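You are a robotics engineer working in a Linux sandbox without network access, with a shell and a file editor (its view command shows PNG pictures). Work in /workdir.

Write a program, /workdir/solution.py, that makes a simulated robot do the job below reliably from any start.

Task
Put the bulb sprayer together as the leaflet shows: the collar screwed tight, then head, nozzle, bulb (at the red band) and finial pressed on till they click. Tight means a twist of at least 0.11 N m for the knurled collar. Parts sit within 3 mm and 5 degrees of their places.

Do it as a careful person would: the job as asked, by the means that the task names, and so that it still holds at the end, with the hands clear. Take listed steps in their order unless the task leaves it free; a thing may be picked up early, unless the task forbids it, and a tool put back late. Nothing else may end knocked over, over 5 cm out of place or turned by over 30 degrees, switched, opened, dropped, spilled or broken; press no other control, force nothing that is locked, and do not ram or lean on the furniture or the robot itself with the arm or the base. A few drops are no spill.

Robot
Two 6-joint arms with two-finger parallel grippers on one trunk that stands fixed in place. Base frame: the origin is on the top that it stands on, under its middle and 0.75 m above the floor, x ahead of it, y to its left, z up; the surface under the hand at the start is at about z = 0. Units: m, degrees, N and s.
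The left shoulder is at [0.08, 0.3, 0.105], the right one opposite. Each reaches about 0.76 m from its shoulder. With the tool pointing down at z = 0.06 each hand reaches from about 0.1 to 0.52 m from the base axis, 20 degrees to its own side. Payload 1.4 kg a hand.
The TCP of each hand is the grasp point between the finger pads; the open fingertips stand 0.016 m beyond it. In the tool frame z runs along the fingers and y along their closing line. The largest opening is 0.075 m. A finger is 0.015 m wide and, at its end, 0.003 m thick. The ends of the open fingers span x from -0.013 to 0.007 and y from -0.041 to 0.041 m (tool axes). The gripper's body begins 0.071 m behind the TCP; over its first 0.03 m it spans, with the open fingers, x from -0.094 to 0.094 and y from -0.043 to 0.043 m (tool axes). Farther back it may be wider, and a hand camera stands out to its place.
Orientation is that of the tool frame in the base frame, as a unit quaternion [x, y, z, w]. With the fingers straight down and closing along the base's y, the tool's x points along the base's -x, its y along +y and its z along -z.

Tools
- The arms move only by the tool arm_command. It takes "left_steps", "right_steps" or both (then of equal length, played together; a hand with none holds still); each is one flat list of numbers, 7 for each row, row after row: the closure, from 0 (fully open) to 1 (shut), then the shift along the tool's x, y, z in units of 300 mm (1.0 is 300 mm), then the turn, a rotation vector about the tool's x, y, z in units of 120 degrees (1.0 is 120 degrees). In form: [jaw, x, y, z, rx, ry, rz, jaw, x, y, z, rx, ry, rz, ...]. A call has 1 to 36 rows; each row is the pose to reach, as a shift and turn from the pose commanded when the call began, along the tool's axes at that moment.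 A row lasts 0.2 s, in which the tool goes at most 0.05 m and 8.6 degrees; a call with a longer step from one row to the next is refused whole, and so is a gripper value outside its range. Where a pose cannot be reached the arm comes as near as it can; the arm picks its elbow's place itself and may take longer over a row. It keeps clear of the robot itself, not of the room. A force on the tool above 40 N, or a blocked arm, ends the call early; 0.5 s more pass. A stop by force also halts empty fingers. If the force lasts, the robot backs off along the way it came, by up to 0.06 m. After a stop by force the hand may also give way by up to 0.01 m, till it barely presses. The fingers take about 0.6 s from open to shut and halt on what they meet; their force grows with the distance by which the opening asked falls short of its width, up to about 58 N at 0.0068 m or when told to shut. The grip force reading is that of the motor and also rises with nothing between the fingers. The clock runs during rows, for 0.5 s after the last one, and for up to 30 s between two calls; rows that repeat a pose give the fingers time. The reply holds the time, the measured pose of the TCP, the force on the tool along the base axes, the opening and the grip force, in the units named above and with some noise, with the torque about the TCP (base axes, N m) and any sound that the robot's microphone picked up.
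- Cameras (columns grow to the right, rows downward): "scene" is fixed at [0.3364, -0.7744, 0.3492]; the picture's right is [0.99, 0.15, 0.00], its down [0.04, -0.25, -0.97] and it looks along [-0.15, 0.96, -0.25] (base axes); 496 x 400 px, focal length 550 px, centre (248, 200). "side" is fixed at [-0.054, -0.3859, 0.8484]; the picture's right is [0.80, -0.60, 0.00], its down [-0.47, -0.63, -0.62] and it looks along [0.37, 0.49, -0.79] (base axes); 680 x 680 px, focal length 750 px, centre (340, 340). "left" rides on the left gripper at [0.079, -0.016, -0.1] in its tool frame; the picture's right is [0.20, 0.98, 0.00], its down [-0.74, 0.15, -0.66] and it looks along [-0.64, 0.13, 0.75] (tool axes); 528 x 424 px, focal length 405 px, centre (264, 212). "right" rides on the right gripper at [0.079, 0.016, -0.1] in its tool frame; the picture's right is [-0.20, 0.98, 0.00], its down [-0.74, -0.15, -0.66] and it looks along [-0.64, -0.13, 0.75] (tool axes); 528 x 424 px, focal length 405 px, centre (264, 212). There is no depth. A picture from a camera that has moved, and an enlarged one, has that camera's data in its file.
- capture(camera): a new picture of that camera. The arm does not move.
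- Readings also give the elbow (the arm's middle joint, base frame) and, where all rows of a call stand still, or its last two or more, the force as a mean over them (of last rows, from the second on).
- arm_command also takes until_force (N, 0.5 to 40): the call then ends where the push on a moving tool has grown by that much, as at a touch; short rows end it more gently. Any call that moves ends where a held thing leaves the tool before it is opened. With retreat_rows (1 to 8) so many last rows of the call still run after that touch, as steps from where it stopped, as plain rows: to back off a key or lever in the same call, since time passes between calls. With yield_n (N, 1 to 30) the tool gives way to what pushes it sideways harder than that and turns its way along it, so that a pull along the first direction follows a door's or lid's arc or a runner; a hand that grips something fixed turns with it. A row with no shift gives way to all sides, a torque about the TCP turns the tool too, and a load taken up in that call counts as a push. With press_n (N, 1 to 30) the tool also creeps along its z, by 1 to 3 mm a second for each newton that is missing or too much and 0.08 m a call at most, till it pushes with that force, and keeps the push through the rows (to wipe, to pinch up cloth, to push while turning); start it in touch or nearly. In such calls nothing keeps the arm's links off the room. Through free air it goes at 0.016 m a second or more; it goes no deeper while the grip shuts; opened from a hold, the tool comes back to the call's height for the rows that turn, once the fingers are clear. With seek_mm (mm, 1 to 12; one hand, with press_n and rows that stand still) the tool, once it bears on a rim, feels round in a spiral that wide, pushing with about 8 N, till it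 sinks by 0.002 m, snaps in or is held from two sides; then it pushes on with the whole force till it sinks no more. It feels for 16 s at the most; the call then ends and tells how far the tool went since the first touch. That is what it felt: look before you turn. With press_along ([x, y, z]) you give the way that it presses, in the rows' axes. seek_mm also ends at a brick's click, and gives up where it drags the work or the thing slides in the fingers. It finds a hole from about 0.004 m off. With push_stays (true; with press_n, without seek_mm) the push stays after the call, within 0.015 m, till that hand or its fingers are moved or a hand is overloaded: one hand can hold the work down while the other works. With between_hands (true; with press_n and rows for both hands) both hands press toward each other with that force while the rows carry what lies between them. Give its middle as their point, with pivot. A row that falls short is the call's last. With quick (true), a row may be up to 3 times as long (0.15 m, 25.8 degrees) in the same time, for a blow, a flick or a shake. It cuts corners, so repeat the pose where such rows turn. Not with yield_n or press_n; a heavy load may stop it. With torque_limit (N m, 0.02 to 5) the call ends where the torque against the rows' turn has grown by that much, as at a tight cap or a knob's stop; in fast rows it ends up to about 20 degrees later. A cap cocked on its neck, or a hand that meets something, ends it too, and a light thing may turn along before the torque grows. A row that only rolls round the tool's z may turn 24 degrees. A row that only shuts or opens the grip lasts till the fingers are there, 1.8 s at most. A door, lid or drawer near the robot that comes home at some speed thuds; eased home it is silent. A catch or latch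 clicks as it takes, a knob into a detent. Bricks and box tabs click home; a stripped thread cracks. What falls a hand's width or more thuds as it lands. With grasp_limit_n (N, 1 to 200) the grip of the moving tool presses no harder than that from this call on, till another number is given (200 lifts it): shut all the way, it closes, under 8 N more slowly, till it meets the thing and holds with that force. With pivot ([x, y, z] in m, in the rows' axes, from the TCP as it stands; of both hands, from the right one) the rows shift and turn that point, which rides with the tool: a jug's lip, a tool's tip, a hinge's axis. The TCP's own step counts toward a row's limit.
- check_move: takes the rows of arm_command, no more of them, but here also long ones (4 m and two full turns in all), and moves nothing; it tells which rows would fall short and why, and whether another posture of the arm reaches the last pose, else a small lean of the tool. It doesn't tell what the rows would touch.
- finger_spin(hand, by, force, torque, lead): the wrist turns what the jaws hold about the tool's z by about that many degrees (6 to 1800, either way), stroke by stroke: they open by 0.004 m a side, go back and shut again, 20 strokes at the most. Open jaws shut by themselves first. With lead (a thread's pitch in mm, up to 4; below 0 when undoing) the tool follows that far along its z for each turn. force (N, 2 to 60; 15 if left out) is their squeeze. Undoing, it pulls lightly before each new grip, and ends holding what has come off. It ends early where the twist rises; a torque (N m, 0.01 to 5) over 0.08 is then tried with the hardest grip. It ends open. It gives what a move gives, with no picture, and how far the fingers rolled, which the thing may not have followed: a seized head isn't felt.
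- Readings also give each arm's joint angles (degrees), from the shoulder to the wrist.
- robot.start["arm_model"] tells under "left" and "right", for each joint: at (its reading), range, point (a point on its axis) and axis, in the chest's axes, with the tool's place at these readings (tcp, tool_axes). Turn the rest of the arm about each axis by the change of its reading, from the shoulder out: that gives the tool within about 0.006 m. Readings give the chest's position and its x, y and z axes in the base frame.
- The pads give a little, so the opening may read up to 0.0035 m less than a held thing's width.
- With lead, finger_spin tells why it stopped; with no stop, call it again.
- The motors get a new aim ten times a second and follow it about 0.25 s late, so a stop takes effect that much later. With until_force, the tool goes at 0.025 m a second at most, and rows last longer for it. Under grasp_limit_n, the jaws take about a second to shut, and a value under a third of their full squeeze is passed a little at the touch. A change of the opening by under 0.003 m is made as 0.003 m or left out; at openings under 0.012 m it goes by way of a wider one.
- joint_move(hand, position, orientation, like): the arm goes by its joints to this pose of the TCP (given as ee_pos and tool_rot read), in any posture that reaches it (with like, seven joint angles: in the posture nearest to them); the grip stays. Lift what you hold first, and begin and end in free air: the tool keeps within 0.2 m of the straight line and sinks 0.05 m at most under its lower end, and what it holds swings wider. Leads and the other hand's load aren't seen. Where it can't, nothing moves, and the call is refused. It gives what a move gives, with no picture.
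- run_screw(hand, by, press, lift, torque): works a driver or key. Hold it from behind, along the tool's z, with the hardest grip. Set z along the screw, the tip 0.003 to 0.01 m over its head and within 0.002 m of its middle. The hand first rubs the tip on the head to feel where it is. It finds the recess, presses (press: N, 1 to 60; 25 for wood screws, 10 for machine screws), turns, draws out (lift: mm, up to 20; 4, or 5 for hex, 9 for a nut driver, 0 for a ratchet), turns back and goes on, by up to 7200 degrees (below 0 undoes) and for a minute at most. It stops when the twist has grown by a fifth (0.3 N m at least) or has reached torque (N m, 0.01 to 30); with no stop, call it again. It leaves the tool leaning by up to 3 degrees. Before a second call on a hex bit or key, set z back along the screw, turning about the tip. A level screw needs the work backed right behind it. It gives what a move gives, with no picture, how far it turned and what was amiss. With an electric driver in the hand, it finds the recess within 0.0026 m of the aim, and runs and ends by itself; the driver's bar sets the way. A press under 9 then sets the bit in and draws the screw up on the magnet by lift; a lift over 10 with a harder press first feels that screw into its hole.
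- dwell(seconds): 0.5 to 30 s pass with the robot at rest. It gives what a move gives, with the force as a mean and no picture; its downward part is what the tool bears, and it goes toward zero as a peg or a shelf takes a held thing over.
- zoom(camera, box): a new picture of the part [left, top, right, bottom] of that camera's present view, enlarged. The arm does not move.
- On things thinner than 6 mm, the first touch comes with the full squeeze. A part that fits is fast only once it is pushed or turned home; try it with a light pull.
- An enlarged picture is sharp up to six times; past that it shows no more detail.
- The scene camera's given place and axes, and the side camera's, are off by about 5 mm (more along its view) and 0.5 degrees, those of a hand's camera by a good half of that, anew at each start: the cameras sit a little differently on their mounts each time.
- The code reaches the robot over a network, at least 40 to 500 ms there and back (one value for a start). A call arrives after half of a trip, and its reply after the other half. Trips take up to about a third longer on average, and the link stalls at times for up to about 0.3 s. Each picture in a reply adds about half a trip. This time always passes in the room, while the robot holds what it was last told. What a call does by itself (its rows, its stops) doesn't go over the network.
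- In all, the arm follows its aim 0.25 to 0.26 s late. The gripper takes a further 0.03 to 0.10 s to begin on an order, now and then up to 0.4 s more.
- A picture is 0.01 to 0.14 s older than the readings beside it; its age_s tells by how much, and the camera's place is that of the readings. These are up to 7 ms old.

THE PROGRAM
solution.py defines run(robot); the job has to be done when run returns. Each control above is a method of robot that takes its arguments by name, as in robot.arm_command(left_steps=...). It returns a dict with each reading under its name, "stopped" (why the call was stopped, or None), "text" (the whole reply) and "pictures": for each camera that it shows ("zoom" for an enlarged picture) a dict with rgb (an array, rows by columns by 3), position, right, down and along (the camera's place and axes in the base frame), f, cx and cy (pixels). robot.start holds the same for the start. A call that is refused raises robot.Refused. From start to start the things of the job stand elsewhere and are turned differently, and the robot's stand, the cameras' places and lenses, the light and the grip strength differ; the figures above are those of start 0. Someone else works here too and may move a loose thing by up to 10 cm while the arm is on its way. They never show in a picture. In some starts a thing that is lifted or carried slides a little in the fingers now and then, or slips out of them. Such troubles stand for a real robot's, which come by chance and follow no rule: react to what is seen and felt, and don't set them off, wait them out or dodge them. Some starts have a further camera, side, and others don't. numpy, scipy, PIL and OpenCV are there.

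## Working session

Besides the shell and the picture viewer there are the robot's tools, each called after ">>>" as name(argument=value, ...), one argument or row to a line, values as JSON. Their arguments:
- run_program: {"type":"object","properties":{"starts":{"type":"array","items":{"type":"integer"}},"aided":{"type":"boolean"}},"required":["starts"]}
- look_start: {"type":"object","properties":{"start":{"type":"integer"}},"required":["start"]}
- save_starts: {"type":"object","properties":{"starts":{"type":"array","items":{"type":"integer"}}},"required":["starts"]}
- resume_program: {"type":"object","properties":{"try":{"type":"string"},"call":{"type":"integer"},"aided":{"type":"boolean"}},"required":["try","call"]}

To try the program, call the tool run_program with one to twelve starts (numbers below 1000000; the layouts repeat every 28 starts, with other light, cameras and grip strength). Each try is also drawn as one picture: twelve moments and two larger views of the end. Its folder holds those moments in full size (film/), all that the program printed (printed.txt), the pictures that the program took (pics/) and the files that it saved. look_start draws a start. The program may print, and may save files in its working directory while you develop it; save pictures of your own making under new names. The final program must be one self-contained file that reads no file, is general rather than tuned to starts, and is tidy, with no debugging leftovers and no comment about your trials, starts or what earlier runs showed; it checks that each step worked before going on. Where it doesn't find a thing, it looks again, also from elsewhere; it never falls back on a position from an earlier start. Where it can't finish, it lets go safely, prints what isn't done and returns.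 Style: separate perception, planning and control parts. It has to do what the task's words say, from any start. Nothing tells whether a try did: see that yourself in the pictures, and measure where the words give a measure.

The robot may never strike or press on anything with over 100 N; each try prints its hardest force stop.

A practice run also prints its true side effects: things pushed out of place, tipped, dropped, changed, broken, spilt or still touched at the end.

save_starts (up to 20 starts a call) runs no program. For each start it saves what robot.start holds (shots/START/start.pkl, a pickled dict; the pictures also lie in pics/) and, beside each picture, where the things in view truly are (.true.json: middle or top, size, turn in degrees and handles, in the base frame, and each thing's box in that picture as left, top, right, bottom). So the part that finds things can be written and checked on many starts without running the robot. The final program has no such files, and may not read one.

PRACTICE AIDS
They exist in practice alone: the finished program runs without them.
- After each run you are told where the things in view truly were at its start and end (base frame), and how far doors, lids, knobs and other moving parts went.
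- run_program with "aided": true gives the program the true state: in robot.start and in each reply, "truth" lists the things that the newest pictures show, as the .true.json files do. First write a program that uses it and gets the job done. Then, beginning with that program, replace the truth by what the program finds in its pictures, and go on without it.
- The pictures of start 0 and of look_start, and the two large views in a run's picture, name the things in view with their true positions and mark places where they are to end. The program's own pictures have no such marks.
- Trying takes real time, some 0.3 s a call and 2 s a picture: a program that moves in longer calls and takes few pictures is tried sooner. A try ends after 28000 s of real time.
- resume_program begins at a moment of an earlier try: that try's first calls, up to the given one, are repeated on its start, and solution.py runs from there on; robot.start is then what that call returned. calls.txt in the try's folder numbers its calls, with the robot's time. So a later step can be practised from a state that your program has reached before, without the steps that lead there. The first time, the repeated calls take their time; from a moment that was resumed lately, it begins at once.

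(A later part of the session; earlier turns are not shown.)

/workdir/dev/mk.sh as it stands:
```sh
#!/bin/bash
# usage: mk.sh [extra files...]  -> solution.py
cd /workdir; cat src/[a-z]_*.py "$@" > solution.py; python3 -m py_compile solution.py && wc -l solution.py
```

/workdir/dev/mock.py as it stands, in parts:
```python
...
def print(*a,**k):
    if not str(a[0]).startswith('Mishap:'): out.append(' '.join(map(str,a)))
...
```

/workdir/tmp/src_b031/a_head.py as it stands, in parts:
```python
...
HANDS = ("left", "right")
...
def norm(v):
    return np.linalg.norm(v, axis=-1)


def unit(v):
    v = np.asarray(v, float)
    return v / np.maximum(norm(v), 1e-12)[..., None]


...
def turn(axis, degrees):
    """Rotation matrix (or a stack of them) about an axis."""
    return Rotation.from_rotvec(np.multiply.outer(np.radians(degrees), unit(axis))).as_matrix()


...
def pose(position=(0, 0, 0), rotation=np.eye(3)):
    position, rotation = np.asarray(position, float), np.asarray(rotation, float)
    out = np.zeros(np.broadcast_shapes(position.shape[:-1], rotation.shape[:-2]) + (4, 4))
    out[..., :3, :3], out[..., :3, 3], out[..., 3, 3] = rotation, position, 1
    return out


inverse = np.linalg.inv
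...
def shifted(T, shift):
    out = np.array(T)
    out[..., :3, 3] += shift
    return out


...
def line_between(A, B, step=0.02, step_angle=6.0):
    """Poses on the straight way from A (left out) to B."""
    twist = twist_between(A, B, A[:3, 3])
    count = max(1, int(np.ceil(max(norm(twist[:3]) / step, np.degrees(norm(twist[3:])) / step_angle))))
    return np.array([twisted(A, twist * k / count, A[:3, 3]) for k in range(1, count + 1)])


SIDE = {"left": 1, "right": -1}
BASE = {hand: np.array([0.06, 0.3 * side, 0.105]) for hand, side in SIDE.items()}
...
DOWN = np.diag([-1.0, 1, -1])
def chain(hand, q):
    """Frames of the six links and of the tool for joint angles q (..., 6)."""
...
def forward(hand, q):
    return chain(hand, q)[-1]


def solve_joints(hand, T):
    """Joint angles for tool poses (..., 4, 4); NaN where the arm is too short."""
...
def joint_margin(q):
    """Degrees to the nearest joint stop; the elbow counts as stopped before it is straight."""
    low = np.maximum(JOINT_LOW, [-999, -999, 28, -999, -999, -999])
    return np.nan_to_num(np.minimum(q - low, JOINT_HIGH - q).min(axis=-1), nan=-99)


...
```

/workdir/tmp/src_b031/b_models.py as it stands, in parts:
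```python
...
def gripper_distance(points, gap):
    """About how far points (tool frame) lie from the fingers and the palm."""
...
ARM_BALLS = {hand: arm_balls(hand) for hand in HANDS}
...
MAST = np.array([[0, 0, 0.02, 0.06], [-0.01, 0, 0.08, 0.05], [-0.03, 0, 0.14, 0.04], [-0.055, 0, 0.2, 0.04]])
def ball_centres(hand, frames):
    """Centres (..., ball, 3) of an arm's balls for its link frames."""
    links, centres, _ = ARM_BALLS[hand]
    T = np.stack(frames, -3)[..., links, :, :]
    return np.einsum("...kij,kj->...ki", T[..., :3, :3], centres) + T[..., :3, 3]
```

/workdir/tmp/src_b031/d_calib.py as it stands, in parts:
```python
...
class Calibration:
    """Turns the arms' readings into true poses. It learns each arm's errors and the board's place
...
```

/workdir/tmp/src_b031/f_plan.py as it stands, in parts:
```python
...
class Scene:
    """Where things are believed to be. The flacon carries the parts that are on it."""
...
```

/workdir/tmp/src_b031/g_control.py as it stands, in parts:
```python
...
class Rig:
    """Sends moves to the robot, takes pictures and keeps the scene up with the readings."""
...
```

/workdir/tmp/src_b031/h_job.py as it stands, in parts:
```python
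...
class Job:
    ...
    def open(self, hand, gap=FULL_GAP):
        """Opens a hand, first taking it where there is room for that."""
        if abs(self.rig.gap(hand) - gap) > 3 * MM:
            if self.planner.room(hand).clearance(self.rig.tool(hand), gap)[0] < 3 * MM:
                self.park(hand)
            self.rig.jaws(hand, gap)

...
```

```bash
cd /workdir; awk '/take collar/{p=1} p' runs/031_start44/log.txt | head -90 | cut -c1-200; sed -n 60,146p src/b_models.py
```

```text
take collar left lean 0  #131
  fit062 collar d[ 0.6 -0.7 -0.4] a0.1 s0.75 c1.00; views
  steer 0.7/3.3 0.5/0.7
  shut left 27.1 #140
  pair144 x4 collar d[ 0.8  0.1 -0.5] a0.7 s0.72 c0.98; flacon d[ 1.3 -0.6 -0.6] a0.3 s0.56 c0.97; view [ 5.3  1.9 -3.6]
  steer 0.9/2.0 0.2/0.3
  pair148 x4 collar d[0.1 0.1 0.1] a0.2 s0.69 c1.00; flacon d[-0.2 -0.4  0.4] a0.3 s0.55 c0.97; view [0.3 0.  0. ]
  lined  off collar [-0.3  0.1 33.3] angle 0.1
   #149 273s arm_command {'until_force': 8} l F[-1.5  4.6 -2.1] T[0.05, -0.04, -0.01] gap27.1 STOP stopped in row 7 (left hand): the force on the tool changed by as much as was asked; the c
  pair151 x4 collar d[-0.1  0.  -0.1] a0.1 s0.75 c0.99; flacon d[-1.4 -0.7 -0.8] a0.2 s0.64 c0.92; view [ 0.2  0.8 -1.2]
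  entered  off collar [ 1.   0.2 10.7] angle 0.4
  steer 0.3/2.3
  pair154 x4 collar d[ 0.  0. -0.] a0.2 s0.68 c0.99; flacon d[ 0.8  1.3 -0.3] a0.1 s0.54 c0.63; view [ 0.3  0.6 -0.3]
  steer 1.1/2.4 0.8/-0.5 0.7/-0.5 2.8/1.4 0.5/-0.6 0.7/-0.2 0.7/-0.2
  pair163 x4 collar d[-0.1 -0.  -0.1] a0.1 s0.78 c0.99; flacon d[-0.6  0.1  0.6] a0.2 s0.53 c0.85; view [-0.3 -0.4  0.5]
  steer 0.6/-0.7 0.2/-1.3 1.2/0.4 0.9/0.4 0.5/-0.4 0.3/-0.5
  pair171 x4 collar d[0.1 0.1 0.2] a0.1 s0.73 c0.99; flacon d[-0.9  0.  -0.1] a0.3 s0.62 c0.87; view [-0.7 -0.4  0. ]
  lined  off collar [ 0.5  0.4 13.5] angle 0.1
   #172 291s arm_command {'until_force': 8} l F[-2.4  4.7 -1.6] T[0.01, -0.06, 0.03] gap27.1 STOP stopped in row 3 (left hand): the force on the tool changed by as much as was asked; the c
  pair174 x3 collar d[-0.  -0.  -0.1] a0.1 s0.77 c0.99; flacon d[ 0.1  1.1 -0.3] a0.2 s0.81 c0.98; view [ 0.7  1.2 -0.4]
  entered  off collar [ 0.6  0.6 10.9] angle 0.6
  steer 1.2/3.5 0.4/2.2
  pair178 x3 collar d[-0.1 -0.1 -0.2] a0.4 s0.73 c0.99; flacon d[ 0.2 -0.7  0.3] a0.5 s0.73 c0.64; view [-0.  -0.4  0.3]
  steer 1.3/-0.1 1.1/-0.8 0.3/-0.2
  pair183 x4 collar d[0.1 0.  0.1] a0.3 s0.73 c0.99; flacon d[-1.5  0.2  0.2] a0.1 s0.57 c0.89; view [-1.2 -0.8  0.3]
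  steer 0.8/0.6 1.0/0.6 1.1/0.8 1.2/0.3 0.5/-0.3 0.8/-0.8 0.4/-1.2
  pair192 x4 collar d[-0.1 -0.  -0.1] a0.1 s0.74 c0.99; flacon d[ 0.3  0.3 -0. ] a0.2 s0.64 c0.81; view [ 1.5  1.  -0.4]
  lined  off collar [-0.6  0.2 12.6] angle 0.2
   #193 307s arm_command {'until_force': 8} l F[-2.8  4.3 -2.9] T[-0.01, -0.02, -0.03] gap27.1 STOP stopped in row 3 (left hand): the force on the tool changed by as much as was asked; the c
  pair195 x3 collar d[0.1 0.  0.1] a0.1 s0.72 c0.98; flacon d[-0.3  0.8 -0.8] a0.1 s0.74 c0.92; view [-0.5  0.2 -0.3]
  entered  off collar [-0.2 -0.1 11.2] angle 0.3
MISHAP #195 the collar does not go on | put_on:2116 < fit:2126 < persist:2220
== checkpoint mishap195 call 195 real 313s
   #197 311s arm_command {'until_force': 8} l F[-2.1  2.6 -1.3] T[0.0, -0.06, 0.01] gap27.1  
  pair201 x9 collar d[-0.1 -0.1 -0. ] a0.1 s0.48 c0.92; flacon d[-0.2 -0.2  0.5] a0.7 s0.53 c0.98; view [ 3.2  1.8 -4.2]
  steer 0.1/4.5 1.4/0.9 1.7/0.3 1.0/-0.4 0.8/-0.1 0.9/-0.1 1.1/0.6
  pair210 x4 collar d[0.3 0.2 0.3] a0.3 s0.61 c0.99; flacon d[-0.1  0.9  0.6] a0.5 s0.49 c0.98; view [ 2.3  1.2 -0.2]
  steer 0.2/0.5
  pair213 x4 collar d[0.1 0.1 0.1] a0.2 s0.62 c0.98; flacon d[-0.9  0.3 -0.1] a0.6 s0.54 c0.97; view [ 0.6  0.5 -0.3]
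  lined  off collar [ 0.4 -0.1 34. ] angle 0.6
   #214 331s arm_command {'until_force': 8} l F[-3.3  3.8 -1.3] T[0.01, -0.05, 0.04] gap27.1 STOP stopped in row 7 (left hand): the force on the tool changed by as much as was asked; the c
  pair216 x3 collar d[-0.2 -0.2 -0.4] a0.5 s0.77 c1.00; flacon d[-2.1  0.2 -0.3] a0.1 s0.65 c0.95; view [-1.5 -0.8 -0.7]
  entered  off collar [ 0.7  0.4 10.7] angle 0.5
  steer 0.8/3.7 0.1/2.5
  pair220 x4 collar d[-0. -0. -0.] a0.2 s0.77 c1.00; flacon d[1.4 0.7 0.3] a0.2 s0.53 c0.76; view [0.5 0.2 0.5]
  steer 1.4/0.9 0.4/-0.2
  pair224 x4 collar d[0.1 0.  0.1] a0.1 s0.73 c1.00; flacon d[-0.2  0.   0.3] a0.1 s0.46 c0.89; view [-0.7 -0.6  0. ]
  lined  off collar [ 0.5  0.5 13.3] angle 0.4
   #225 339s arm_command {'until_force': 8} l F[-2.1  2.4  0.1] T[0.05, -0.03, 0.01] gap27.1 STOP stopped in row 3 (left hand): the force on the tool changed by as much as was asked; the c
  pair227 x3 collar d[-0.1 -0.1 -0.1] a0.0 s0.78 c1.00; flacon d[ 0.6 -0.3 -0.4] a0.0 s0.69 c0.96; view [ 0.3  0.3 -0.5]
  entered  off collar [ 0.3  0.4 10. ] angle 0.2
  steer 1.3/4.1 0.8/2.1 1.1/-0.8 0.4/-0.8
  pair233 x4 collar d[0.1 0.1 0.1] a0.0 s0.74 c1.00; flacon d[-0.8 -0.   0.2] a0.1 s0.59 c0.98; view [0.6 0.3 0.2]
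  steer 0.6/-0.6 0.6/0.1 1.1/1.7 0.3/0.3
  pair239 x4 collar d[-0. -0. -0.] a0.1 s0.75 c1.00; flacon d[-0.4 -0.2  0.2] a0.0 s0.55 c0.88; view [-1.5 -0.9  0.4]
  lined  off collar [ 0.4  0.5 13.1] angle 0.2
   #240 351s arm_command {'until_force': 8} l F[-1.9  2.5 -1.5] T[0.03, -0.06, 0.03] gap27.1 STOP stopped in row 3 (left hand): the force on the tool changed by as much as was asked; the c
  pair242 x3 collar d[-0.1 -0.  -0.1] a0.1 s0.75 c1.00; flacon d[ 0.6  0.3 -0.6] a0.2 s0.62 c0.97; view [ 1.1  0.6 -0.7]
  entered  off collar [ 0.5  0.5 10.5] angle 0.4
MISHAP #242 the collar does not go on | put_on:2116 < fit:2126 < persist:2220
== checkpoint mishap242 call 242 real 384s
   #244 355s arm_command {'until_force': 8} l F[-3.   4.3 -3.7] T[-0.03, -0.03, 0.02] gap27.1  
   #246 361s arm_command {'until_force': 8} l F[ 0.6 -0.6  3.5] T[0.0, 0.09, -0.03] gap27.1  
take collar left lean 0  #247
  fit146 collar d[ 0.2  0.6 -0. ] a0.1 s0.73 c1.00; views
  steer 1.1/2.7 0.4/1.0 0.5/-0.4
  shut left 27.1 #258
  pair262 x3 collar d[ 0.2  0.1 -0.6] a0.6 s0.66 c0.99; flacon d[ 0.9 -1.   0.5] a0.1 s0.65 c0.98; view [ 1.4  3.5 -3.4]
  steer 1.5/1.9 0.9/1.4 0.3/0.4
  pair267 x3 collar d[0.2 0.1 0.2] a0.1 s0.70 c0.99; flacon d[-0.   0.4  0.2] a0.4 s0.68 c0.99; view [ 0.5  3.  -1.2]
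  lined  off collar [ 0.2 -0.3 33.7] angle 0.2
   #268 404s arm_command {'until_force': 8} l F[-1.3  1.9 -2.9] T[0.01, -0.01, -0.04] gap27.1 STOP stopped in row 7 (left hand): the force on the tool changed by as much as was asked; the c
  pair270 x3 collar d[-0.2 -0.1 -0.3] a0.1 s0.69 c0.98; flacon d[-1.3  0.1  0.2] a0.1 s0.89 c0.93; view [-1.2 -0.1 -1. ]
  entered  off collar [-0.1 -0.5  8.6] angle 0.1
  steer 1.2/3.6 0.4/1.3
  pair274 x3 collar d[0. 0. 0.] a0.1 s0.69 c0.98; flacon d[-0.6 -0.  -0.7] a0.3 s0.80 c0.78; view [ 0.4  1.3 -0.2]
  steer 0.1/1.3
  pair277 x3 collar d[0.1 0.  0.1] a0.1 s0.71 c0.99; flacon d[-0.8 -0.5  0.3] a0.2 s0.71 c0.94; view [-0.2 -0.1  0.1]
  lined  off collar [ 0.4  0.5 12.8] angle 0.1
   #278 411s arm_command {'until_force': 8} l F[-1.3  3.1 -0.4] T[0.05, -0.07, -0.01] gap27.1 STOP stopped in row 3 (left hand): the force on the tool changed by as much as was asked; the c
  pair280 x3 collar d[-0.  -0.  -0.1] a0.0 s0.71 c0.99; flacon d[-0.   1.5 -0.3] a0.1 s0.65 c0.84; view [-0.1 -0.3 -0.6]
  entered  off collar [ 0.1  0.2 10.1] angle 0.7
  steer 1.4/4.2 0.6/1.2 0.8/-0.4 0.2/0.3
  pair286 x3 collar d[-0.1 -0.  -0.1] a0.2 s0.69 c0.98; flacon d[-0.2 -0.6 -0. ] a0.2 s0.65 c0.86; view [-0.   0.9  0.3]
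  lined  off collar [ 0.1  0.5 13.3] angle 0.5
   #287 418s arm_command {'until_force': 8} l F[-3.   4.5 -2. ] T[0.02, -0.03, 0.01] gap27.1 STOP stopped in row 3 (left hand): the force on the tool changed by as much as was asked; the c
  pair289 x3 collar d[0.  0.  0.1] a0.1 s0.66 c0.98; flacon d[-0.1  1.  -0. ] a0.2 s0.69 c0.90; view [ 0.1 -0.3 -0.3]
  entered  off collar [-0.   0.4 10.8] angle 0.2
MISHAP #289 the collar does not go on | put_on:2116 < fit:2126 < persist:2220
== checkpoint mishap289 call 289 real 473s
                phi = np.linspace(0, 2 * np.pi, max(12, int(2 * np.pi * r / spacing)), endpoint=False) + bearing
                facing = [self.normal[k, 0] * (far * np.cos(phi - bearing) - r) + self.normal[k, 1] * (eye[2] - z) > 0 for k in (i - 1, i)]
                convex = self.normal[i - 1] @ self.along[i] < 0
                crease = before != after or self.along[i - 1] @ self.along[i] < 0.6
                for use, way, material, beyond in ((facing[0] & ~facing[1] & convex, -self.along[i - 1], before, NONE),
                                                   (facing[1] & ~facing[0] & convex, self.along[i], after, NONE),
                                                   (facing[0] & facing[1] & crease, self.along[i], after, before)):
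                    if material != NONE and use.any():
                        add((r, z), phi[use], self._spun((1, 0), phi[use] + np.pi / 2), self._spun(way, phi[use]), material, beyond)
            nr, nz = self.normal[i]
            if nr > 0.1 and after != NONE and abs(nr * r - nz * (eye[2] - z)) < nr * far:
                count = max(1, int(norm(end - (r, z)) / spacing))
                rz = self.rz[i] + np.outer((np.arange(count) + 0.5) / count, end - self.rz[i])
                for sign in (1, -1):
                    phi = np.full(count, bearing + sign * np.arccos((nr * r - nz * (eye[2] - z)) / (nr * far)))
                    add(rz, phi, self._spun(self.along[i], phi), -self._spun(self.normal[i], phi), after, NONE)
        rows = np.vstack(found) if found else np.zeros((0, 12))
        R = self.placed[:3, :3]
        return np.column_stack([apply(self.placed, rows[:, :3]), rows[:, 3:6] @ R.T, rows[:, 6:9] @ R.T, rows[:, 9:]])

    def rims(self):
        """Points round each corner of the outline."""
        return apply(self.placed, np.vstack([self._spun(rz, np.radians(np.arange(0, 360, 22.5))) for rz in self.rz if rz[0]]))

    def skin(self, spacing):
        """Points spread over the surface, as rows of point, outward normal and material."""
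        found = []
        for start, end, normal, material in zip(self.rz, np.roll(self.rz, -1, 0), self.normal, self.material):
            count = max(1, round(norm(end - start) / spacing))
            for k in range(count if start[0] or end[0] else 0):
                rz = start + (end - start) * (k + 0.5) / count
                phi = np.linspace(0, 2 * np.pi, max(4, int(2 * np.pi * rz[0] / spacing)), endpoint=False) + 0.4 * k
                found.append(np.column_stack([apply(self.placed, self._spun(rz, phi)),
                                              self._spun(normal, phi) @ self.placed[:3, :3].T, np.full(len(phi), material)]))
        return np.vstack(found)


class Shape:
    """A rigid thing made of turned solids."""

    def __init__(self, *lathes, spacing=2.5 * MM):
        self.lathes = lathes
        skin = np.vstack([lathe.skin(spacing) for lathe in lathes])
        self.skin = skin[self.distance(skin[:, :3]) > -0.4 * MM]
        self.coloured = self.skin[np.isin(self.skin[:, 6], (NONE, DARK), invert=True)]
        self.shares = np.bincount(self.coloured[:, 6].astype(int), minlength=DARK + 1) / len(self.coloured)
        self.hull = np.vstack([lathe.rims() for lathe in lathes])
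        self.centre = (self.hull.min(0) + self.hull.max(0)) / 2 * Z
        self.radius = norm(self.hull - self.centre).max()

    def distance(self, points):
        return np.min([lathe.distance(points) for lathe in self.lathes], axis=0)

    def edges(self, eye, spacing):
        return np.vstack([lathe.edges(eye, spacing) for lathe in self.lathes])


def rod(radius, low, high, material=NONE, placed=np.eye(4)):
    return Lathe([(0, low, material), (radius, low, material), (radius, high, material), (0, high, NONE)], placed)


# Every part has its axis along z and is put on in the direction -z. The head's red band is at +x.
CROSS_HEIGHT, CROSS_HALF, PIN_LENGTH = 22.2 * MM, 19 * MM, 8 * MM
PIN = [(0, 0, BRASS), (1.8, 0, BRASS), (2.85, 1.8, BRASS)]
SHAPES = {
    "flacon": Shape(Lathe([(0, 0, GLASS), (24.5, 0, GLASS), (34.1, 12.7, GLASS), (35.3, 29.4, GLASS), (27, 48.7, GLASS), (13, 55.7, GLASS),
                           (9.7, 55.7, GLASS), (9.7, 78, GLASS), (5.7, 78, GLASS), (5.7, 60, NONE), (0, 60, NONE)]), spacing=5 * MM),
    "ring": Shape(Lathe([(10.6, 0, SILVER), (15.8, 0, SILVER), (16.7, 3, SILVER), (16.7, 7, SILVER), (15.8, 10, SILVER), (10.6, 10, SILVER)],
                        ragged=12)),
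    "tube": Shape(Lathe([(0, -60, NONE), (1.8, -60, WHITE), (1.8, -6, NONE), (4.8, -6, NONE), (4.8, 0, NONE), (9, 0, WHITE), (9, 2, WHITE),
                         (4.6, 2, BRASS), (4.6, 19, BRASS), (3.6, 20, BRASS), (0, 20, NONE)])),
    "collar": Shape(Lathe([(10.3, 0, BRASS), (13, 0, BRASS), (13.7, 4, BRASS), (13.7, 12, BRASS), (13, 16, BRASS), (5.6, 16, BRASS),
                           (5.6, 12.8, NONE), (10.3, 12.8, NONE)])),
    "head": Shape(Lathe([(5.4, 0, BRASS), (8.3, 0, BRASS), (9, 0.7, BRASS), (9, 15.2, BRASS), (8.3, 15.9, BRASS), (0, 15.9, NONE),
                         (0, 13, NONE), (5.4, 13, BRASS)]),
                  Lathe([(0, -19, DARK), (3.2, -19, BRASS), (6.9, -19, BRASS), (7.5, -18.4, SILVER), (7.5, -11.8, BRASS), (7.5, 11.8, RED),
                         (7.5, 18.4, BRASS), (6.9, 19, BRASS), (3.2, 19, DARK), (0, 19, NONE)], pose(Z * CROSS_HEIGHT, axes(X, Z))),
                  Lathe([(0, 24, BRASS), (5.8, 24, BRASS), (5.8, 30.8, BRASS), (2.9, 30.8, BRASS), (2.9, 36.6, BRASS), (2, 37.5, BRASS), (0, 37.5, NONE)])),
    "nozzle": Shape(Lathe(PIN + [(2.85, 8, SILVER), (6.5, 8, SILVER), (6.5, 24, SILVER), (2.3, 34, SILVER), (0, 34, NONE)])),
    "bulb": Shape(Lathe(PIN + [(2.85, 8, BRASS), (6.2, 8, BRASS), (6.2, 30, RED), (8, 30, RED), (12.8, 33, RED), (17, 42, RED), (17, 66, RED),
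                               (12.6, 75, RED), (8, 78, RED), (6.4, 78, BRASS), (4.6, 83, BRASS), (0, 83, NONE)]), spacing=3.5 * MM),
    "finial": Shape(Lathe([(3.4, 0, BRASS), (6, 0, BRASS), (6.5, 0.5, BRASS), (6.5, 9, GREEN), (8.5, 13.2, GREEN), (7.2, 19.4, GREEN), (2.1, 26, GREEN),
                           (0, 26, NONE), (0, 8, NONE), (3.4, 8, BRASS)])),
}

# How far each part's axis leans when it rests on a flat top, the likeliest way first.
REST_TILTS = {"flacon": (0,), "ring": (0, 90), "tube": (83.5, 104), "collar": (0, 180, 90), "head": (101, 0), "nozzle": (90,),
```

```bash
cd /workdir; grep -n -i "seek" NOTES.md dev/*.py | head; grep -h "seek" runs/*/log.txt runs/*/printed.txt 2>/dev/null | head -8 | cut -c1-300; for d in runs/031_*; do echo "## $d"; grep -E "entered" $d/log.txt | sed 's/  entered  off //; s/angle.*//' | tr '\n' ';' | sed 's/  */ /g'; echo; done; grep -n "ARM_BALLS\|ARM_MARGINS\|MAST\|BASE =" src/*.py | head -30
```

```text
## runs/031_start28
ring [0.7 0.5 1.3] ;tube [-0.5 0.2 -0.2] ;collar [0.1 0. 9.8] ;collar [ 1.1 0.7 12.1] ;collar [ 0.2 -0.2 9.6] ;collar [ 0.3 0.5 11.1] ;collar [0.2 0.2 4.1] ;head [0.2 0. 1.4] ;nozzle [ 0. -0.2 7. ] ;bulb [-0.1 0.3 2.5] ;finial [-0.5 0.6 6.3] ;
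## runs/031_start30
ring [-0.7 0.1 0.6] ;tube [ 0.9 -0.2 -0.2] ;collar [ 0.2 -0. 9.7] ;collar [ 1.5 0.3 11.5] ;collar [ 0.9 0.5 11.7] ;collar [ 0.7 -0.7 4.1] ;head [-0.2 -0.4 2.1] ;nozzle [ 0.5 -0.3 9.2] ;bulb [-0.1 0.7 5.8] ;
## runs/031_start34
ring [-0.1 -0.8 22.4] ;ring [ 0.6 -0.7 1.3] ;tube [ 0.4 -0.4 8.5] ;tube [-0.7 0.7 2.2] ;collar [-0.2 -0.4 3.9] ;
## runs/031_start39
ring [0.6 0.1 1.5] ;tube [-0.8 1.2 -0. ] ;collar [-1.3 -0.9 4.8] ;head [-0.4 -0.9 1.6] ;nozzle [ 0.1 -0. 6.6] ;bulb [-0.6 0.9 6.2] ;finial [-3.1 2.8 8.4] ;finial [-1. 1.5 8. ] ;finial [-2.5 2.6 8.4] ;finial [0.1 0.6 1.4] ;
## runs/031_start44
ring [-0.4 0.1 3.1] ;tube [1.5 0. 7.5] ;tube [-0.2 0.4 1.3] ;collar [ 1. 0.2 10.7] ;collar [ 0.6 0.6 10.9] ;collar [-0.2 -0.1 11.2] ;collar [ 0.7 0.4 10.7] ;collar [ 0.3 0.4 10. ] ;collar [ 0.5 0.5 10.5] ;collar [-0.1 -0.5 8.6] ;collar [ 0.1 0.2 10.1] ;collar [-0. 0.4 10.8] ;collar [ 0.1 0.8 10. ] ;collar [ 0.4 0.3 11.1] ;collar [-0.3 -0.1 11.6] ;collar [0.3 0.7 4.1] ;head [ 0.4 -0.8 1.4] ;nozzle [0.6 0.1 8.8] ;bulb [-0.2 0.1 1.4] ;
## runs/031_start50
ring [-0.7 -0.4 1.6] ;tube [ 0.4 0.3 -0.5] ;collar [ 0.8 -0.1 3.7] ;
## runs/031_start51
ring [1.5 0.1 2. ] ;tube [-0.7 0.3 -0.1] ;collar [-1.2 -0.8 2.1] ;head [ 0.1 -0.2 1.4] ;nozzle [ 1.1 -0.1 10.7] ;bulb [-0.5 -0.1 1.2] ;
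## runs/031_start53
ring [-1.5 -1.2 22.8] ;ring [0.9 0.7 1.8] ;tube [-0.2 0. -0.2] ;collar [-0.7 -0.5 10. ] ;collar [-1.3 0.1 3.1] ;head [ 0.4 -0.7 1.5] ;nozzle [ 0. -0. 7.] ;bulb [0.4 0.3 6.3] ;finial [-0.1 0.6 1.7] ;
src/a_head.py:113:BASE = {hand: np.array([0.06, 0.3 * side, 0.105]) for hand, side in SIDE.items()}
src/b_models.py:232:ARM_BALLS = {hand: arm_balls(hand) for hand in HANDS}
src/b_models.py:234:ARM_MARGINS = np.array([0, 14, 14, 20, 0, 0, 0])[ARM_BALLS["left"][0]] * MM
src/b_models.py:235:MAST = np.array([[0, 0, 0.02, 0.06], [-0.01, 0, 0.08, 0.05], [-0.03, 0, 0.14, 0.04], [-0.055, 0, 0.2, 0.04]])
src/b_models.py:240:    links, centres, _ = ARM_BALLS[hand]
src/f_plan.py:78:        eye.balls = np.vstack([covering_balls(hand, tool)[ARM_BALLS[hand][0] < 4], covering_balls(OTHER[hand], self.hands[OTHER[hand]][0]), MAST])
src/f_plan.py:83:    return balls(ball_centres(hand, chain(hand, np.nan_to_num(solve_joints(hand, tool)))), ARM_BALLS[hand][2])
src/f_plan.py:98:        groups += [balls(apply(self.board, points)) for points in FIXTURES] + [MAST]
src/f_plan.py:101:            arm = covering_balls(OTHER[hand], other[0]) + np.outer(ARM_MARGINS, [0, 0, 0, 1])
src/f_plan.py:103:            self.groups += [(self._bound(group), group, ARM_MARGINS) for group in (arm, gripper)]
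src/f_plan.py:120:        links, _, radii = ARM_BALLS[self.hand]
```

```bash
cd /workdir; sed -n 146,244p src/b_models.py; sed -n 75,189p src/a_head.py
```

```text
REST_TILTS = {"flacon": (0,), "ring": (0, 90), "tube": (83.5, 104), "collar": (0, 180, 90), "head": (101, 0), "nozzle": (90,),
              "bulb": (72, 90), "finial": (99, 81, 0, 180)}


def resting(name, place, tilt, yaw, spin=0):
    """Pose of a part with its middle over a place on the top that bears it."""
    shape, R = SHAPES[name], turn(Z, yaw) @ turn(X, tilt) @ turn(Z, spin)
    return pose(place - R @ shape.centre * [1, 1, 0] - Z * (shape.hull @ R[2]).min(), R)


BOARD_TOP = 0.009
BOARD_HALF, MAT_HALF = np.array([0.115, 0.28]), np.array([0.107, 0.272])


def box_distance(points, low, high):
    beyond = np.maximum(np.asarray(low) - points, points - np.asarray(high))
    return norm(np.maximum(beyond, 0)) + np.minimum(beyond.max(-1), 0)


def box_points(low, high, spacing):
    """Points on the faces of a box."""
    grid = np.stack(np.meshgrid(*(np.linspace(a, b, 2 + int((b - a) / spacing)) for a, b in zip(low, high))), -1).reshape(-1, 3)
    return grid[box_distance(grid, low, high) > -1e-6]


def balls(points, radius=0.0):
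    return np.column_stack([points, np.broadcast_to(radius, len(points))])


# The tube's stand and the two cradles, as boxes (mm) from the middle of the board's top.
FIXTURES = [np.vstack([box_points(np.array(low) * MM, np.array(high) * MM, 3.5 * MM) for low, high in boxes]) for boxes in (
    [((42, 207, 0), (48, 213, 56)), ((42, 227, 0), (48, 233, 56)), ((33, 208, 56), (57, 232, 63))],
    [((-55, -218, 0), (-35, -212, 11)), ((-55, -209, 0), (-35, -205, 7.5))],
    [((55, -162.5, 0), (75, -154.5, 17)), ((53, -206, 0), (77, -186, 4))])]

# Where the parts in the stand and the cradles lie, from the same point.
STOWED = {"tube": pose(np.array([45, 220, 63]) * MM), "nozzle": pose(np.array([-45, -228, 14]) * MM, axes(Y, Z)),
          "bulb": pose(np.array([65, -142.5, 20]) * MM, axes(-Y, Z))}

# Where each part sits when it is on, in the flacon's frame, and how far it travels on the way there.
HEAD_SEAT = 83.2 * MM
SEATS = {"ring": pose(Z * 55.7 * MM), "tube": pose(Z * 78 * MM), "collar": pose(Z * 67.2 * MM), "head": pose(Z * HEAD_SEAT),
         "nozzle": pose([PIN_LENGTH - CROSS_HALF, 0, HEAD_SEAT + CROSS_HEIGHT], axes(-X, Z)),
         "bulb": pose([CROSS_HALF - PIN_LENGTH, 0, HEAD_SEAT + CROSS_HEIGHT], axes(X, Z)), "finial": pose(Z * (HEAD_SEAT + 30.8 * MM))}
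TRAVEL = {"ring": 22.3 * MM, "tube": 60 * MM, "collar": 30.8 * MM, "head": 14.8 * MM, "nozzle": PIN_LENGTH, "bulb": PIN_LENGTH, "finial": 6.7 * MM}

# One finger's outline as its camera sees it (mm, tool axes; y counts from the pad outward).
FINGER_OUTLINE = np.array([[7, 23.7, -51], [7, 7.6, -11.8], [7, 2.7, 15], [7, 1.5, 15.5], [7, 0.1, 15.6], [-4.5, 0.2, 15.5],
                           [-16.3, 0.2, 2], [-38.5, 1, -25], [-74.4, 5.3, -41]]) * MM
FINGER_FRONT, FINGER_TIP, FINGER_ROOT, FULL_GAP = 7 * MM, 15.7 * MM, -0.071, 0.075
FINGER_BACK = np.array([[-100, -76, -40, -17, -5], [-46, -41, -25, 2, 15.7]]) * MM
FINGER_THICKNESS = np.array([[-52, -11.8, 15.7], [24, 7.6, 2.7]]) * MM
PALM = np.array([[-100, -48, -85], [10, 48, -55]]) * MM


def gripper_distance(points, gap):
    """About how far points (tool frame) lie from the fingers and the palm."""
    x, y, z = points[..., 0], np.abs(points[..., 1]) - gap / 2, points[..., 2]
    below = (z - np.interp(x, *FINGER_BACK)) * np.where(x < FINGER_BACK[0, -1], 0.66, 1)
    beyond = np.stack([np.maximum(x - FINGER_FRONT, FINGER_BACK[0, 0] - x), np.maximum(-y, y - np.interp(z, *FINGER_THICKNESS)),
                       np.maximum(below, FINGER_ROOT - z)], -1)
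    return np.minimum(norm(np.maximum(beyond, 0)) + np.minimum(beyond.max(-1), 0), box_distance(points, *PALM))


@functools.lru_cache(maxsize=64)
def gripper_points(gap, spacing):
    """Points on the fingers and the palm (tool frame)."""
    rows = []
    for z in np.unique(np.r_[FINGER_BACK[1], np.arange(FINGER_BACK[1, 0], FINGER_TIP, spacing)]):
        back = np.interp(z, *FINGER_BACK[::-1])
        for x in np.linspace(back, FINGER_FRONT, 2 + int((FINGER_FRONT - back) / spacing)):
            rows += [(x, side * (gap / 2 + y), z) for side in (1, -1) for y in (0, np.interp(z, *FINGER_THICKNESS))]
    return np.vstack([rows, box_points(*PALM, 2 * spacing)])


def arm_balls(hand):
    """Balls that cover an arm behind its palm: the link that carries each, and its centre and radius."""
    rods = [(0, (0, 0, -70), (0, 0, -70), 44, 1), (0, (10, 0, -10), (10, 0, -10), 52, 1), (1, (0, 0, 60), (0, 0, 264), 43, 5),
            (2, (5, 0, 25), (5, 0, 25), 55, 1), (2, (70, 0, 60), (245, 0, 60), 37, 5),
            (3, (0, 0, -74), (60, 0, -74), 38, 2), (3, (45, 0, -25), (45, 0, -25), 36, 1), (6, (-44, 0, -135), (-44, 0, -100), 38, 2),
            (6, (0, 0, -108), (60, -12 * SIDE[hand], -108), 14, 4), (6, (86, -16 * SIDE[hand], -104), (86, -16 * SIDE[hand], -104), 23, 1)]
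    rows = np.vstack([np.column_stack([np.full(count, link), np.linspace(a, b, count) * MM, np.full(count, radius * MM)])
                      for link, a, b, radius, count in rods])
    return rows[:, 0].astype(int), rows[:, 1:4], rows[:, 4]


ARM_BALLS = {hand: arm_balls(hand) for hand in HANDS}
# What the robot's own guard keeps free round each of those balls, against the other arm.
ARM_MARGINS = np.array([0, 14, 14, 20, 0, 0, 0])[ARM_BALLS["left"][0]] * MM
MAST = np.array([[0, 0, 0.02, 0.06], [-0.01, 0, 0.08, 0.05], [-0.03, 0, 0.14, 0.04], [-0.055, 0, 0.2, 0.04]])


def ball_centres(hand, frames):
    """Centres (..., ball, 3) of an arm's balls for its link frames."""
    links, centres, _ = ARM_BALLS[hand]
    T = np.stack(frames, -3)[..., links, :, :]
    return np.einsum("...kij,kj->...ki", T[..., :3, :3], centres) + T[..., :3, 3]


    out = np.zeros(np.broadcast_shapes(position.shape[:-1], rotation.shape[:-2]) + (4, 4))
    out[..., :3, :3], out[..., :3, 3], out[..., 3, 3] = rotation, position, 1
    return out


inverse = np.linalg.inv


def apply(T, points):
    return np.asarray(points) @ T[:3, :3].T + T[:3, 3]


def shifted(T, shift):
    out = np.array(T)
    out[..., :3, 3] += shift
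    return out


def twisted(T, twist, centre):
    """The pose turned about a centre by twist[3:] (radians) and shifted by twist[:3]."""
    R = Rotation.from_rotvec(twist[3:]).as_matrix()
    return pose(centre + twist[:3] + R @ (T[:3, 3] - centre), R @ T[:3, :3])


def twist_between(A, B, centre):
    """The twist about a centre that takes pose A to pose B."""
    D = B @ inverse(A)
    return np.r_[apply(D, centre) - centre, Rotation.from_matrix(D[:3, :3]).as_rotvec()]


def line_between(A, B, step=0.02, step_angle=6.0):
    """Poses on the straight way from A (left out) to B."""
    twist = twist_between(A, B, A[:3, 3])
    count = max(1, int(np.ceil(max(norm(twist[:3]) / step, np.degrees(norm(twist[3:])) / step_angle))))
    return np.array([twisted(A, twist * k / count, A[:3, 3]) for k in range(1, count + 1)])


SIDE = {"left": 1, "right": -1}
BASE = {hand: np.array([0.06, 0.3 * side, 0.105]) for hand, side in SIDE.items()}
SHOULDER_OFFSET, UPPER_ARM, FOREARM, WRIST_DROP = 0.02, 0.264, np.array([0.245, 0, 0.06]), 0.074
WRIST_TO_TCP = np.array([0.044, 0, 0.1662])
JOINT_LOW = np.array([-148, -88, 2, -88, 2, -118.0])
JOINT_HIGH = np.array([173, 118, 175, 88, 178, 118.0])
DOWN = np.diag([-1.0, 1, -1])


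def chain(hand, q):
    """Frames of the six links and of the tool for joint angles q (..., 6)."""
    q, side = np.asarray(q, float), SIDE[hand]
    steps = [(BASE[hand], Z, -side * q[..., 0]), (X * SHOULDER_OFFSET, Y, q[..., 1]),
             (Z * UPPER_ARM, Y, q[..., 2] - 90), (FOREARM, Y, q[..., 3] - 90),
             (-Z * WRIST_DROP, X, side * (q[..., 4] - 90)), (0 * Z, Z, side * q[..., 5])]
    frames, T = [], np.eye(4)
    for offset, axis, angle in steps:
        T = T @ pose(offset, turn(axis, angle))
        frames.append(T)
    return frames + [T @ pose(DOWN @ WRIST_TO_TCP, DOWN)]


def forward(hand, q):
    return chain(hand, q)[-1]


def solve_joints(hand, T):
    """Joint angles for tool poses (..., 4, 4); NaN where the arm is too short."""
    side, R = SIDE[hand], T[..., :3, :3]
    wrist = T[..., :3, 3] - R @ WRIST_TO_TCP - BASE[hand]
    swing = np.degrees(np.arctan2(wrist[..., 1], wrist[..., 0]))
    M = turn(Z, -swing) @ R @ DOWN
    pitch = np.arctan2(M[..., 0, 2], M[..., 2, 2])
    lean = -np.degrees(np.arcsin(np.clip(M[..., 1, 2], -1, 1)))
    roll = np.degrees(np.arctan2(M[..., 1, 0], M[..., 1, 1]))
    out = norm(wrist[..., :2]) - SHOULDER_OFFSET + WRIST_DROP * np.sin(pitch)
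    up = wrist[..., 2] + WRIST_DROP * np.cos(pitch)
    fore = norm(FOREARM)
    cosine = (out ** 2 + up ** 2 - UPPER_ARM ** 2 - fore ** 2) / (2 * UPPER_ARM * fore)
    bend = np.arccos(np.where(np.abs(cosine) < 1, cosine, np.nan))
    shoulder = np.degrees(np.arctan2(out, up) - np.arctan2(fore * np.sin(bend), UPPER_ARM + fore * np.cos(bend)))
    elbow = np.degrees(bend + np.arctan2(FOREARM[2], FOREARM[0]))
    return np.stack([-side * swing, shoulder, elbow, np.degrees(pitch) + 180 - shoulder - elbow,
                     90 + side * lean, side * roll], axis=-1)


def joint_margin(q):
    """Degrees to the nearest joint stop; the elbow counts as stopped before it is straight."""
    low = np.maximum(JOINT_LOW, [-999, -999, 28, -999, -999, -999])
    return np.nan_to_num(np.minimum(q - low, JOINT_HIGH - q).min(axis=-1), nan=-99)


def jacobian(hand, q):
    """Twist of the tool about its TCP for each radian of each joint."""
    frames, side = chain(hand, q), SIDE[hand]
    spins = np.array([T[:3, :3] @ a for T, a in zip(frames, (-side * Z, Y, Y, Y, side * X, side * Z))])
    levers = frames[-1][:3, 3] - np.array([T[:3, 3] for T in frames[:6]])
    return np.hstack([np.cross(spins, levers), spins]).T, frames


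LINK_MASSES = [(1, 1.2, (0, 0, 0.13)), (2, 1.0, (0.12, 0, 0.03)), (3, 0.45, (0.017, 0, -0.074)), (5, 0.7, (-0.005, 0, -0.06))]


def gravity_torques(J, frames):
    """Torque (N m) that the arm's own weight puts on each joint."""
    torque = np.zeros(6)
    for link, mass, centre in LINK_MASSES:
        lever = apply(frames[link], centre) - frames[-1][:3, 3]
        torque[:link + 1] -= 9.81 * mass * (J[2] + np.cross(J[3:].T, lever)[:, 2])[:link + 1]
    return torque


def camera_mount(hand):
    """Nominal pose of a hand's camera (x right, y down, z along) in the tool frame."""
    side = SIDE[hand]
    return pose([0.0787, -0.0164 * side, -0.1003], axes([-0.6427, 0.1332 * side, 0.7545], np.array([0.2031 * side, 0.9792, 0])))
```

```bash
cd /workdir; cat > dev/probe.py <<'E'
import pickle,time
def run(robot):
    rng=np.random.default_rng(int(abs(robot.start['left_ee_pos'][0])*1e6+robot.start['pictures']['left']['f']*1000)%100000); out=[]
    t0=time.time(); rig=Rig(robot,Calibration(),Scene())
    for hand in HANDS:
        n=60000; s=SIDE[hand]
        R=turn(Z,rng.uniform(0,360,n))@turn(Y,rng.uniform(0,60,n))@turn(Z,rng.uniform(0,360,n))@DOWN
        T=pose(np.c_[rng.uniform(0.0,0.3,n),s*rng.uniform(-0.05,0.45,n),rng.uniform(0.015,0.1,n)**2*10+0.012],R)
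        T=T[joint_margin(solve_joints(hand,T))>3]
        links,_,radii=ARM_BALLS[hand]; C=ball_centres(hand,chain(hand,solve_joints(hand,T)))
        own=links<3; things=np.concatenate([np.concatenate([C[:,own],np.broadcast_to(radii[own][:,None],(len(T),own.sum(),1))],-1),np.broadcast_to(MAST,(len(T),4,4))],1)
        local=(things[...,:3]-T[:,None,:3,3])@T[:,:3,:3]
        d=np.minimum((gripper_distance(local,0.075)-things[...,3]).min(1),(norm(things[:,None,:,:3]-C[:,links>2,None])-things[:,None,:,3]-radii[links>2][:,None]).min((1,2)))
        T=T[(d>-0.03)&(d<0.03)]
        here=forward(hand,rig.states[hand].q)
        for G in T[:130]:
            q=solve_joints(hand,G); base=BASE[hand] if norm((G[:3,3]-BASE[hand])[:2])<norm(G[:2,3]) else np.zeros(3)
            O=shifted(G,unit((G[:3,3]-base)*[1,1,0]+X*0.05)*0.08+Z*0.03)
            qo=solve_joints(hand,O)
            if np.isnan(qo).any(): continue
            W=np.vstack([forward(hand,np.linspace(rig.states[hand].q,qo,5)[1:]),line_between(O,G,0.045)])
            S=inverse(here)@W
            rows=np.column_stack([np.zeros(len(S)),S[:,:3,3]/0.3,np.degrees(Rotation.from_matrix(S[:,:3,:3]).as_rotvec())/120]).ravel().tolist()
            try: r=robot.check_move(**{hand+'_steps':rows})['text']
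            except robot.Refused as e: r='REFUSED '+str(e)
            out.append((hand,W,r))
            if time.time()-t0>150: break
    pickle.dump(out,open('probe.pkl','wb')); print(len(out),time.time()-t0); print(*[o[2][:600] for o in out[:3]],sep='\n')
E
dev/mk.sh dev/probe.py
```

```text
2284 solution.py
```

>>> run_program(
  starts=[0,1,2,3,4,5],
)

```text
start 0: the program ran to its end; ended at 22 s after 260 calls; force stops 0; side effects: none; picture: runs/032_start0/film.png
truly, at the start (base frame, m): cut glass flacon middle [0.268, 0.074, 0.048], turned -116.0 degrees; fluted neck ring middle [0.282, 0.304, 0.013], turned -62.0 degrees; dip tube middle [0.306, 0.242, 0.052], turned -89.0 degrees; knurled collar middle [0.318, 0.152, 0.017], turned -89.0 degrees; spray head middle [0.263, -0.111, 0.017], turned 100.0 degrees; spray nozzle middle [0.225, -0.191, 0.023], turned 167.0 degrees; netted bulb middle [0.335, -0.161, 0.029], turned 93.0 degrees; enamel finial middle [0.18, 0.274, 0.017], turned -1.0 degrees; sprayer leaflet middle [0.523, -0.052, 0.133], turned -88.0 degrees; sprayer kit board middle [0.266, 0.021, 0.036], turned -89.0 degrees
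truly, at the end (base frame, m): cut glass flacon middle [0.268, 0.074, 0.048], turned -116.0 degrees; fluted neck ring middle [0.282, 0.304, 0.013], turned -62.0 degrees; dip tube middle [0.306, 0.242, 0.052], turned -89.0 degrees; knurled collar middle [0.318, 0.152, 0.017], turned -89.0 degrees; spray head middle [0.263, -0.111, 0.017], turned 100.0 degrees; spray nozzle middle [0.225, -0.191, 0.023], turned 167.0 degrees; netted bulb middle [0.335, -0.161, 0.029], turned 93.0 degrees; enamel finial middle [0.18, 0.274, 0.017], turned -1.0 degrees; sprayer leaflet middle [0.523, -0.052, 0.133], turned -88.0 degrees; sprayer kit board middle [0.266, 0.021, 0.036], turned -89.0 degrees
260 36.22071027755737
every row is in reach
every row is in reach
every row is in reach

start 1: the program ran to its end; ended at 119 s after 257 calls; force stops 0; side effects: none; picture: runs/032_start1/film.png
truly, at the start (base frame, m): cut glass flacon middle [0.261, 0.075, 0.048], turned -69.0 degrees; fluted neck ring middle [0.232, 0.203, 0.014], turned 145.0 degrees; dip tube middle [0.347, 0.305, 0.052], turned -87.0 degrees; knurled collar middle [0.378, 0.223, 0.017], turned -128.0 degrees; spray head middle [0.329, -0.067, 0.017], turned -29.0 degrees; spray nozzle middle [0.276, -0.13, 0.023], turned 169.0 degrees; netted bulb middle [0.385, -0.097, 0.029], turned 94.0 degrees; enamel finial middle [0.214, 0.255, 0.017], turned -160.0 degrees; sprayer kit board middle [0.312, 0.083, 0.036], turned -87.0 degrees; sprayer leaflet middle [0.581, -0.023, 0.133], turned -93.0 degrees
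truly, at the end (base frame, m): cut glass flacon middle [0.261, 0.075, 0.048], turned -69.0 degrees; fluted neck ring middle [0.232, 0.203, 0.014], turned 145.0 degrees; dip tube middle [0.347, 0.305, 0.052], turned -87.0 degrees; knurled collar middle [0.378, 0.223, 0.017], turned -128.0 degrees; spray head middle [0.329, -0.067, 0.017], turned -29.0 degrees; spray nozzle middle [0.276, -0.13, 0.023], turned 169.0 degrees; netted bulb middle [0.385, -0.097, 0.029], turned 94.0 degrees; enamel finial middle [0.214, 0.255, 0.017], turned -160.0 degrees; sprayer kit board middle [0.312, 0.083, 0.036], turned -87.0 degrees; sprayer leaflet middle [0.581, -0.023, 0.133], turned -93.0 degrees
257 64.04867124557495
every row is in reach
every row is in reach
every row is in reach

start 2: the program ran to its end; ended at 27 s after 259 calls; force stops 0; side effects: none; picture: runs/032_start2/film.png
truly, at the start (base frame, m): cut glass flacon middle [0.329, -0.016, 0.048], turned 141.0 degrees; fluted neck ring middle [0.163, 0.199, 0.014], turned -91.0 degrees; dip tube middle [0.308, 0.22, 0.052], turned -90.0 degrees; knurled collar middle [0.33, 0.136, 0.017], turned -45.0 degrees; spray head middle [0.161, -0.144, 0.017], turned -14.0 degrees; spray nozzle middle [0.218, -0.211, 0.023], turned 166.0 degrees; netted bulb middle [0.328, -0.184, 0.029], turned 92.0 degrees; enamel finial middle [0.126, 0.243, 0.013], turned -157.0 degrees; sprayer leaflet middle [0.525, -0.048, 0.133], turned -93.0 degrees; sprayer kit board middle [0.263, 0.0, 0.036], turned -90.0 degrees
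truly, at the end (base frame, m): cut glass flacon middle [0.329, -0.016, 0.048], turned 141.0 degrees; fluted neck ring middle [0.163, 0.199, 0.014], turned -91.0 degrees; dip tube middle [0.308, 0.22, 0.052], turned -90.0 degrees; knurled collar middle [0.33, 0.136, 0.017], turned -45.0 degrees; spray head middle [0.161, -0.144, 0.017], turned -14.0 degrees; spray nozzle middle [0.218, -0.211, 0.023], turned 166.0 degrees; netted bulb middle [0.328, -0.184, 0.029], turned 92.0 degrees; enamel finial middle [0.126, 0.243, 0.013], turned -157.0 degrees; sprayer leaflet middle [0.525, -0.048, 0.133], turned -93.0 degrees; sprayer kit board middle [0.263, 0.0, 0.036], turned -90.0 degrees
259 38.4054811000824
every row is in reach
left hand would fall short: row 4, 5, 6 (row 4: the arm would meet the robot's body; short by 0.029 m and 20.0 degrees; no clear posture reaches the last pose from here)
every row is in reach

start 3: the program ran to its end; ended at 85 s after 260 calls; force stops 0; side effects: none; picture: runs/032_start3/film.png
truly, at the start (base frame, m): cut glass flacon middle [0.248, 0.08, 0.048], turned 142.0 degrees; fluted neck ring middle [0.19, -0.05, 0.014], turned 25.0 degrees; dip tube middle [0.308, 0.27, 0.052], turned -90.0 degrees; knurled collar middle [0.319, 0.196, 0.017], turned 66.0 degrees; spray head middle [0.125, -0.118, 0.008], turned -79.0 degrees; spray nozzle middle [0.218, -0.161, 0.023], turned 166.0 degrees; netted bulb middle [0.328, -0.134, 0.029], turned 92.0 degrees; enamel finial middle [0.119, 0.285, 0.008], turned -169.0 degrees; sprayer leaflet middle [0.509, 0.087, 0.133], turned -92.0 degrees; sprayer kit board middle [0.263, 0.05, 0.036], turned -90.0 degrees
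truly, at the end (base frame, m): cut glass flacon middle [0.248, 0.08, 0.048], turned 142.0 degrees; fluted neck ring middle [0.19, -0.05, 0.014], turned 25.0 degrees; dip tube middle [0.308, 0.27, 0.052], turned -90.0 degrees; knurled collar middle [0.319, 0.196, 0.017], turned 66.0 degrees; spray head middle [0.125, -0.118, 0.008], turned -79.0 degrees; spray nozzle middle [0.218, -0.161, 0.023], turned 166.0 degrees; netted bulb middle [0.328, -0.134, 0.029], turned 92.0 degrees; enamel finial middle [0.119, 0.285, 0.008], turned -169.0 degrees; sprayer leaflet middle [0.509, 0.087, 0.133], turned -92.0 degrees; sprayer kit board middle [0.263, 0.05, 0.036], turned -90.0 degrees
260 52.54783892631531
every row is in reach
every row is in reach
left hand would fall short: row 5, 6 (row 5: the arm would meet the robot's body; short by 0.026 m and 0.0 degrees; no clear posture reaches the last pose from here)

start 4: the program ran to its end; ended at 96 s after 260 calls; force stops 0; side effects: none; picture: runs/032_start4/film.png
truly, at the start (base frame, m): cut glass flacon middle [0.366, 0.026, 0.048], turned -152.0 degrees; fluted neck ring middle [0.267, 0.254, 0.014], turned 124.0 degrees; dip tube middle [0.358, 0.27, 0.052], turned -90.0 degrees; knurled collar middle [0.368, 0.18, 0.017], turned -90.0 degrees; spray head middle [0.179, -0.078, 0.011], turned 160.0 degrees; spray nozzle middle [0.268, -0.161, 0.023], turned 166.0 degrees; netted bulb middle [0.378, -0.134, 0.029], turned 92.0 degrees; enamel finial middle [0.205, 0.224, 0.017], turned -42.0 degrees; sprayer leaflet middle [0.558, 0.119, 0.133], turned -86.0 degrees; sprayer kit board middle [0.313, 0.05, 0.036], turned -90.0 degrees
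truly, at the end (base frame, m): cut glass flacon middle [0.366, 0.026, 0.048], turned -152.0 degrees; fluted neck ring middle [0.267, 0.254, 0.014], turned 124.0 degrees; dip tube middle [0.358, 0.27, 0.052], turned -90.0 degrees; knurled collar middle [0.368, 0.18, 0.017], turned -90.0 degrees; spray head middle [0.179, -0.078, 0.011], turned 160.0 degrees; spray nozzle middle [0.268, -0.161, 0.023], turned 166.0 degrees; netted bulb middle [0.378, -0.134, 0.029], turned 92.0 degrees; enamel finial middle [0.205, 0.224, 0.017], turned -42.0 degrees; sprayer leaflet middle [0.558, 0.119, 0.133], turned -86.0 degrees; sprayer kit board middle [0.313, 0.05, 0.036], turned -90.0 degrees
260 59.260207653045654
every row is in reach
every row is in reach
every row is in reach

start 5: the program ran to its end; ended at 38 s after 260 calls; force stops 0; side effects: none; picture: runs/032_start5/film.png
truly, at the start (base frame, m): cut glass flacon middle [0.233, 0.082, 0.048], turned 39.0 degrees; fluted neck ring middle [0.19, 0.205, 0.014], turned 71.0 degrees; dip tube middle [0.304, 0.271, 0.052], turned -89.0 degrees; knurled collar middle [0.374, 0.199, 0.017], turned -10.0 degrees; spray head middle [0.236, -0.112, 0.017], turned -93.0 degrees; spray nozzle middle [0.219, -0.161, 0.023], turned 167.0 degrees; netted bulb middle [0.329, -0.133, 0.029], turned 92.0 degrees; enamel finial middle [0.169, 0.257, 0.017], turned 7.0 degrees; sprayer leaflet middle [0.544, 0.075, 0.133], turned -80.0 degrees; sprayer kit board middle [0.262, 0.05, 0.036], turned -89.0 degrees; fan kit board middle [0.216, 0.084, -0.18], turned -90.0 degrees
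truly, at the end (base frame, m): cut glass flacon middle [0.233, 0.082, 0.048], turned 39.0 degrees; fluted neck ring middle [0.19, 0.205, 0.014], turned 71.0 degrees; dip tube middle [0.304, 0.271, 0.052], turned -89.0 degrees; knurled collar middle [0.374, 0.199, 0.017], turned -10.0 degrees; spray head middle [0.236, -0.112, 0.017], turned -93.0 degrees; spray nozzle middle [0.219, -0.161, 0.023], turned 167.0 degrees; netted bulb middle [0.329, -0.133, 0.029], turned 92.0 degrees; enamel finial middle [0.169, 0.257, 0.017], turned 7.0 degrees; sprayer leaflet middle [0.544, 0.075, 0.133], turned -80.0 degrees; sprayer kit board middle [0.262, 0.05, 0.036], turned -89.0 degrees; fan kit board middle [0.216, 0.084, -0.18], turned -90.0 degrees
260 37.54936981201172
left hand would fall short: row 6 (row 6: the arm would meet the robot's body; short by 0.03 m and 0.0 degrees; no clear posture reaches the last pose from here; it does with the tool turned by [19.0, 23.0, -3.0] degrees about the base axes)
every row is in reach
every row is in reach
```

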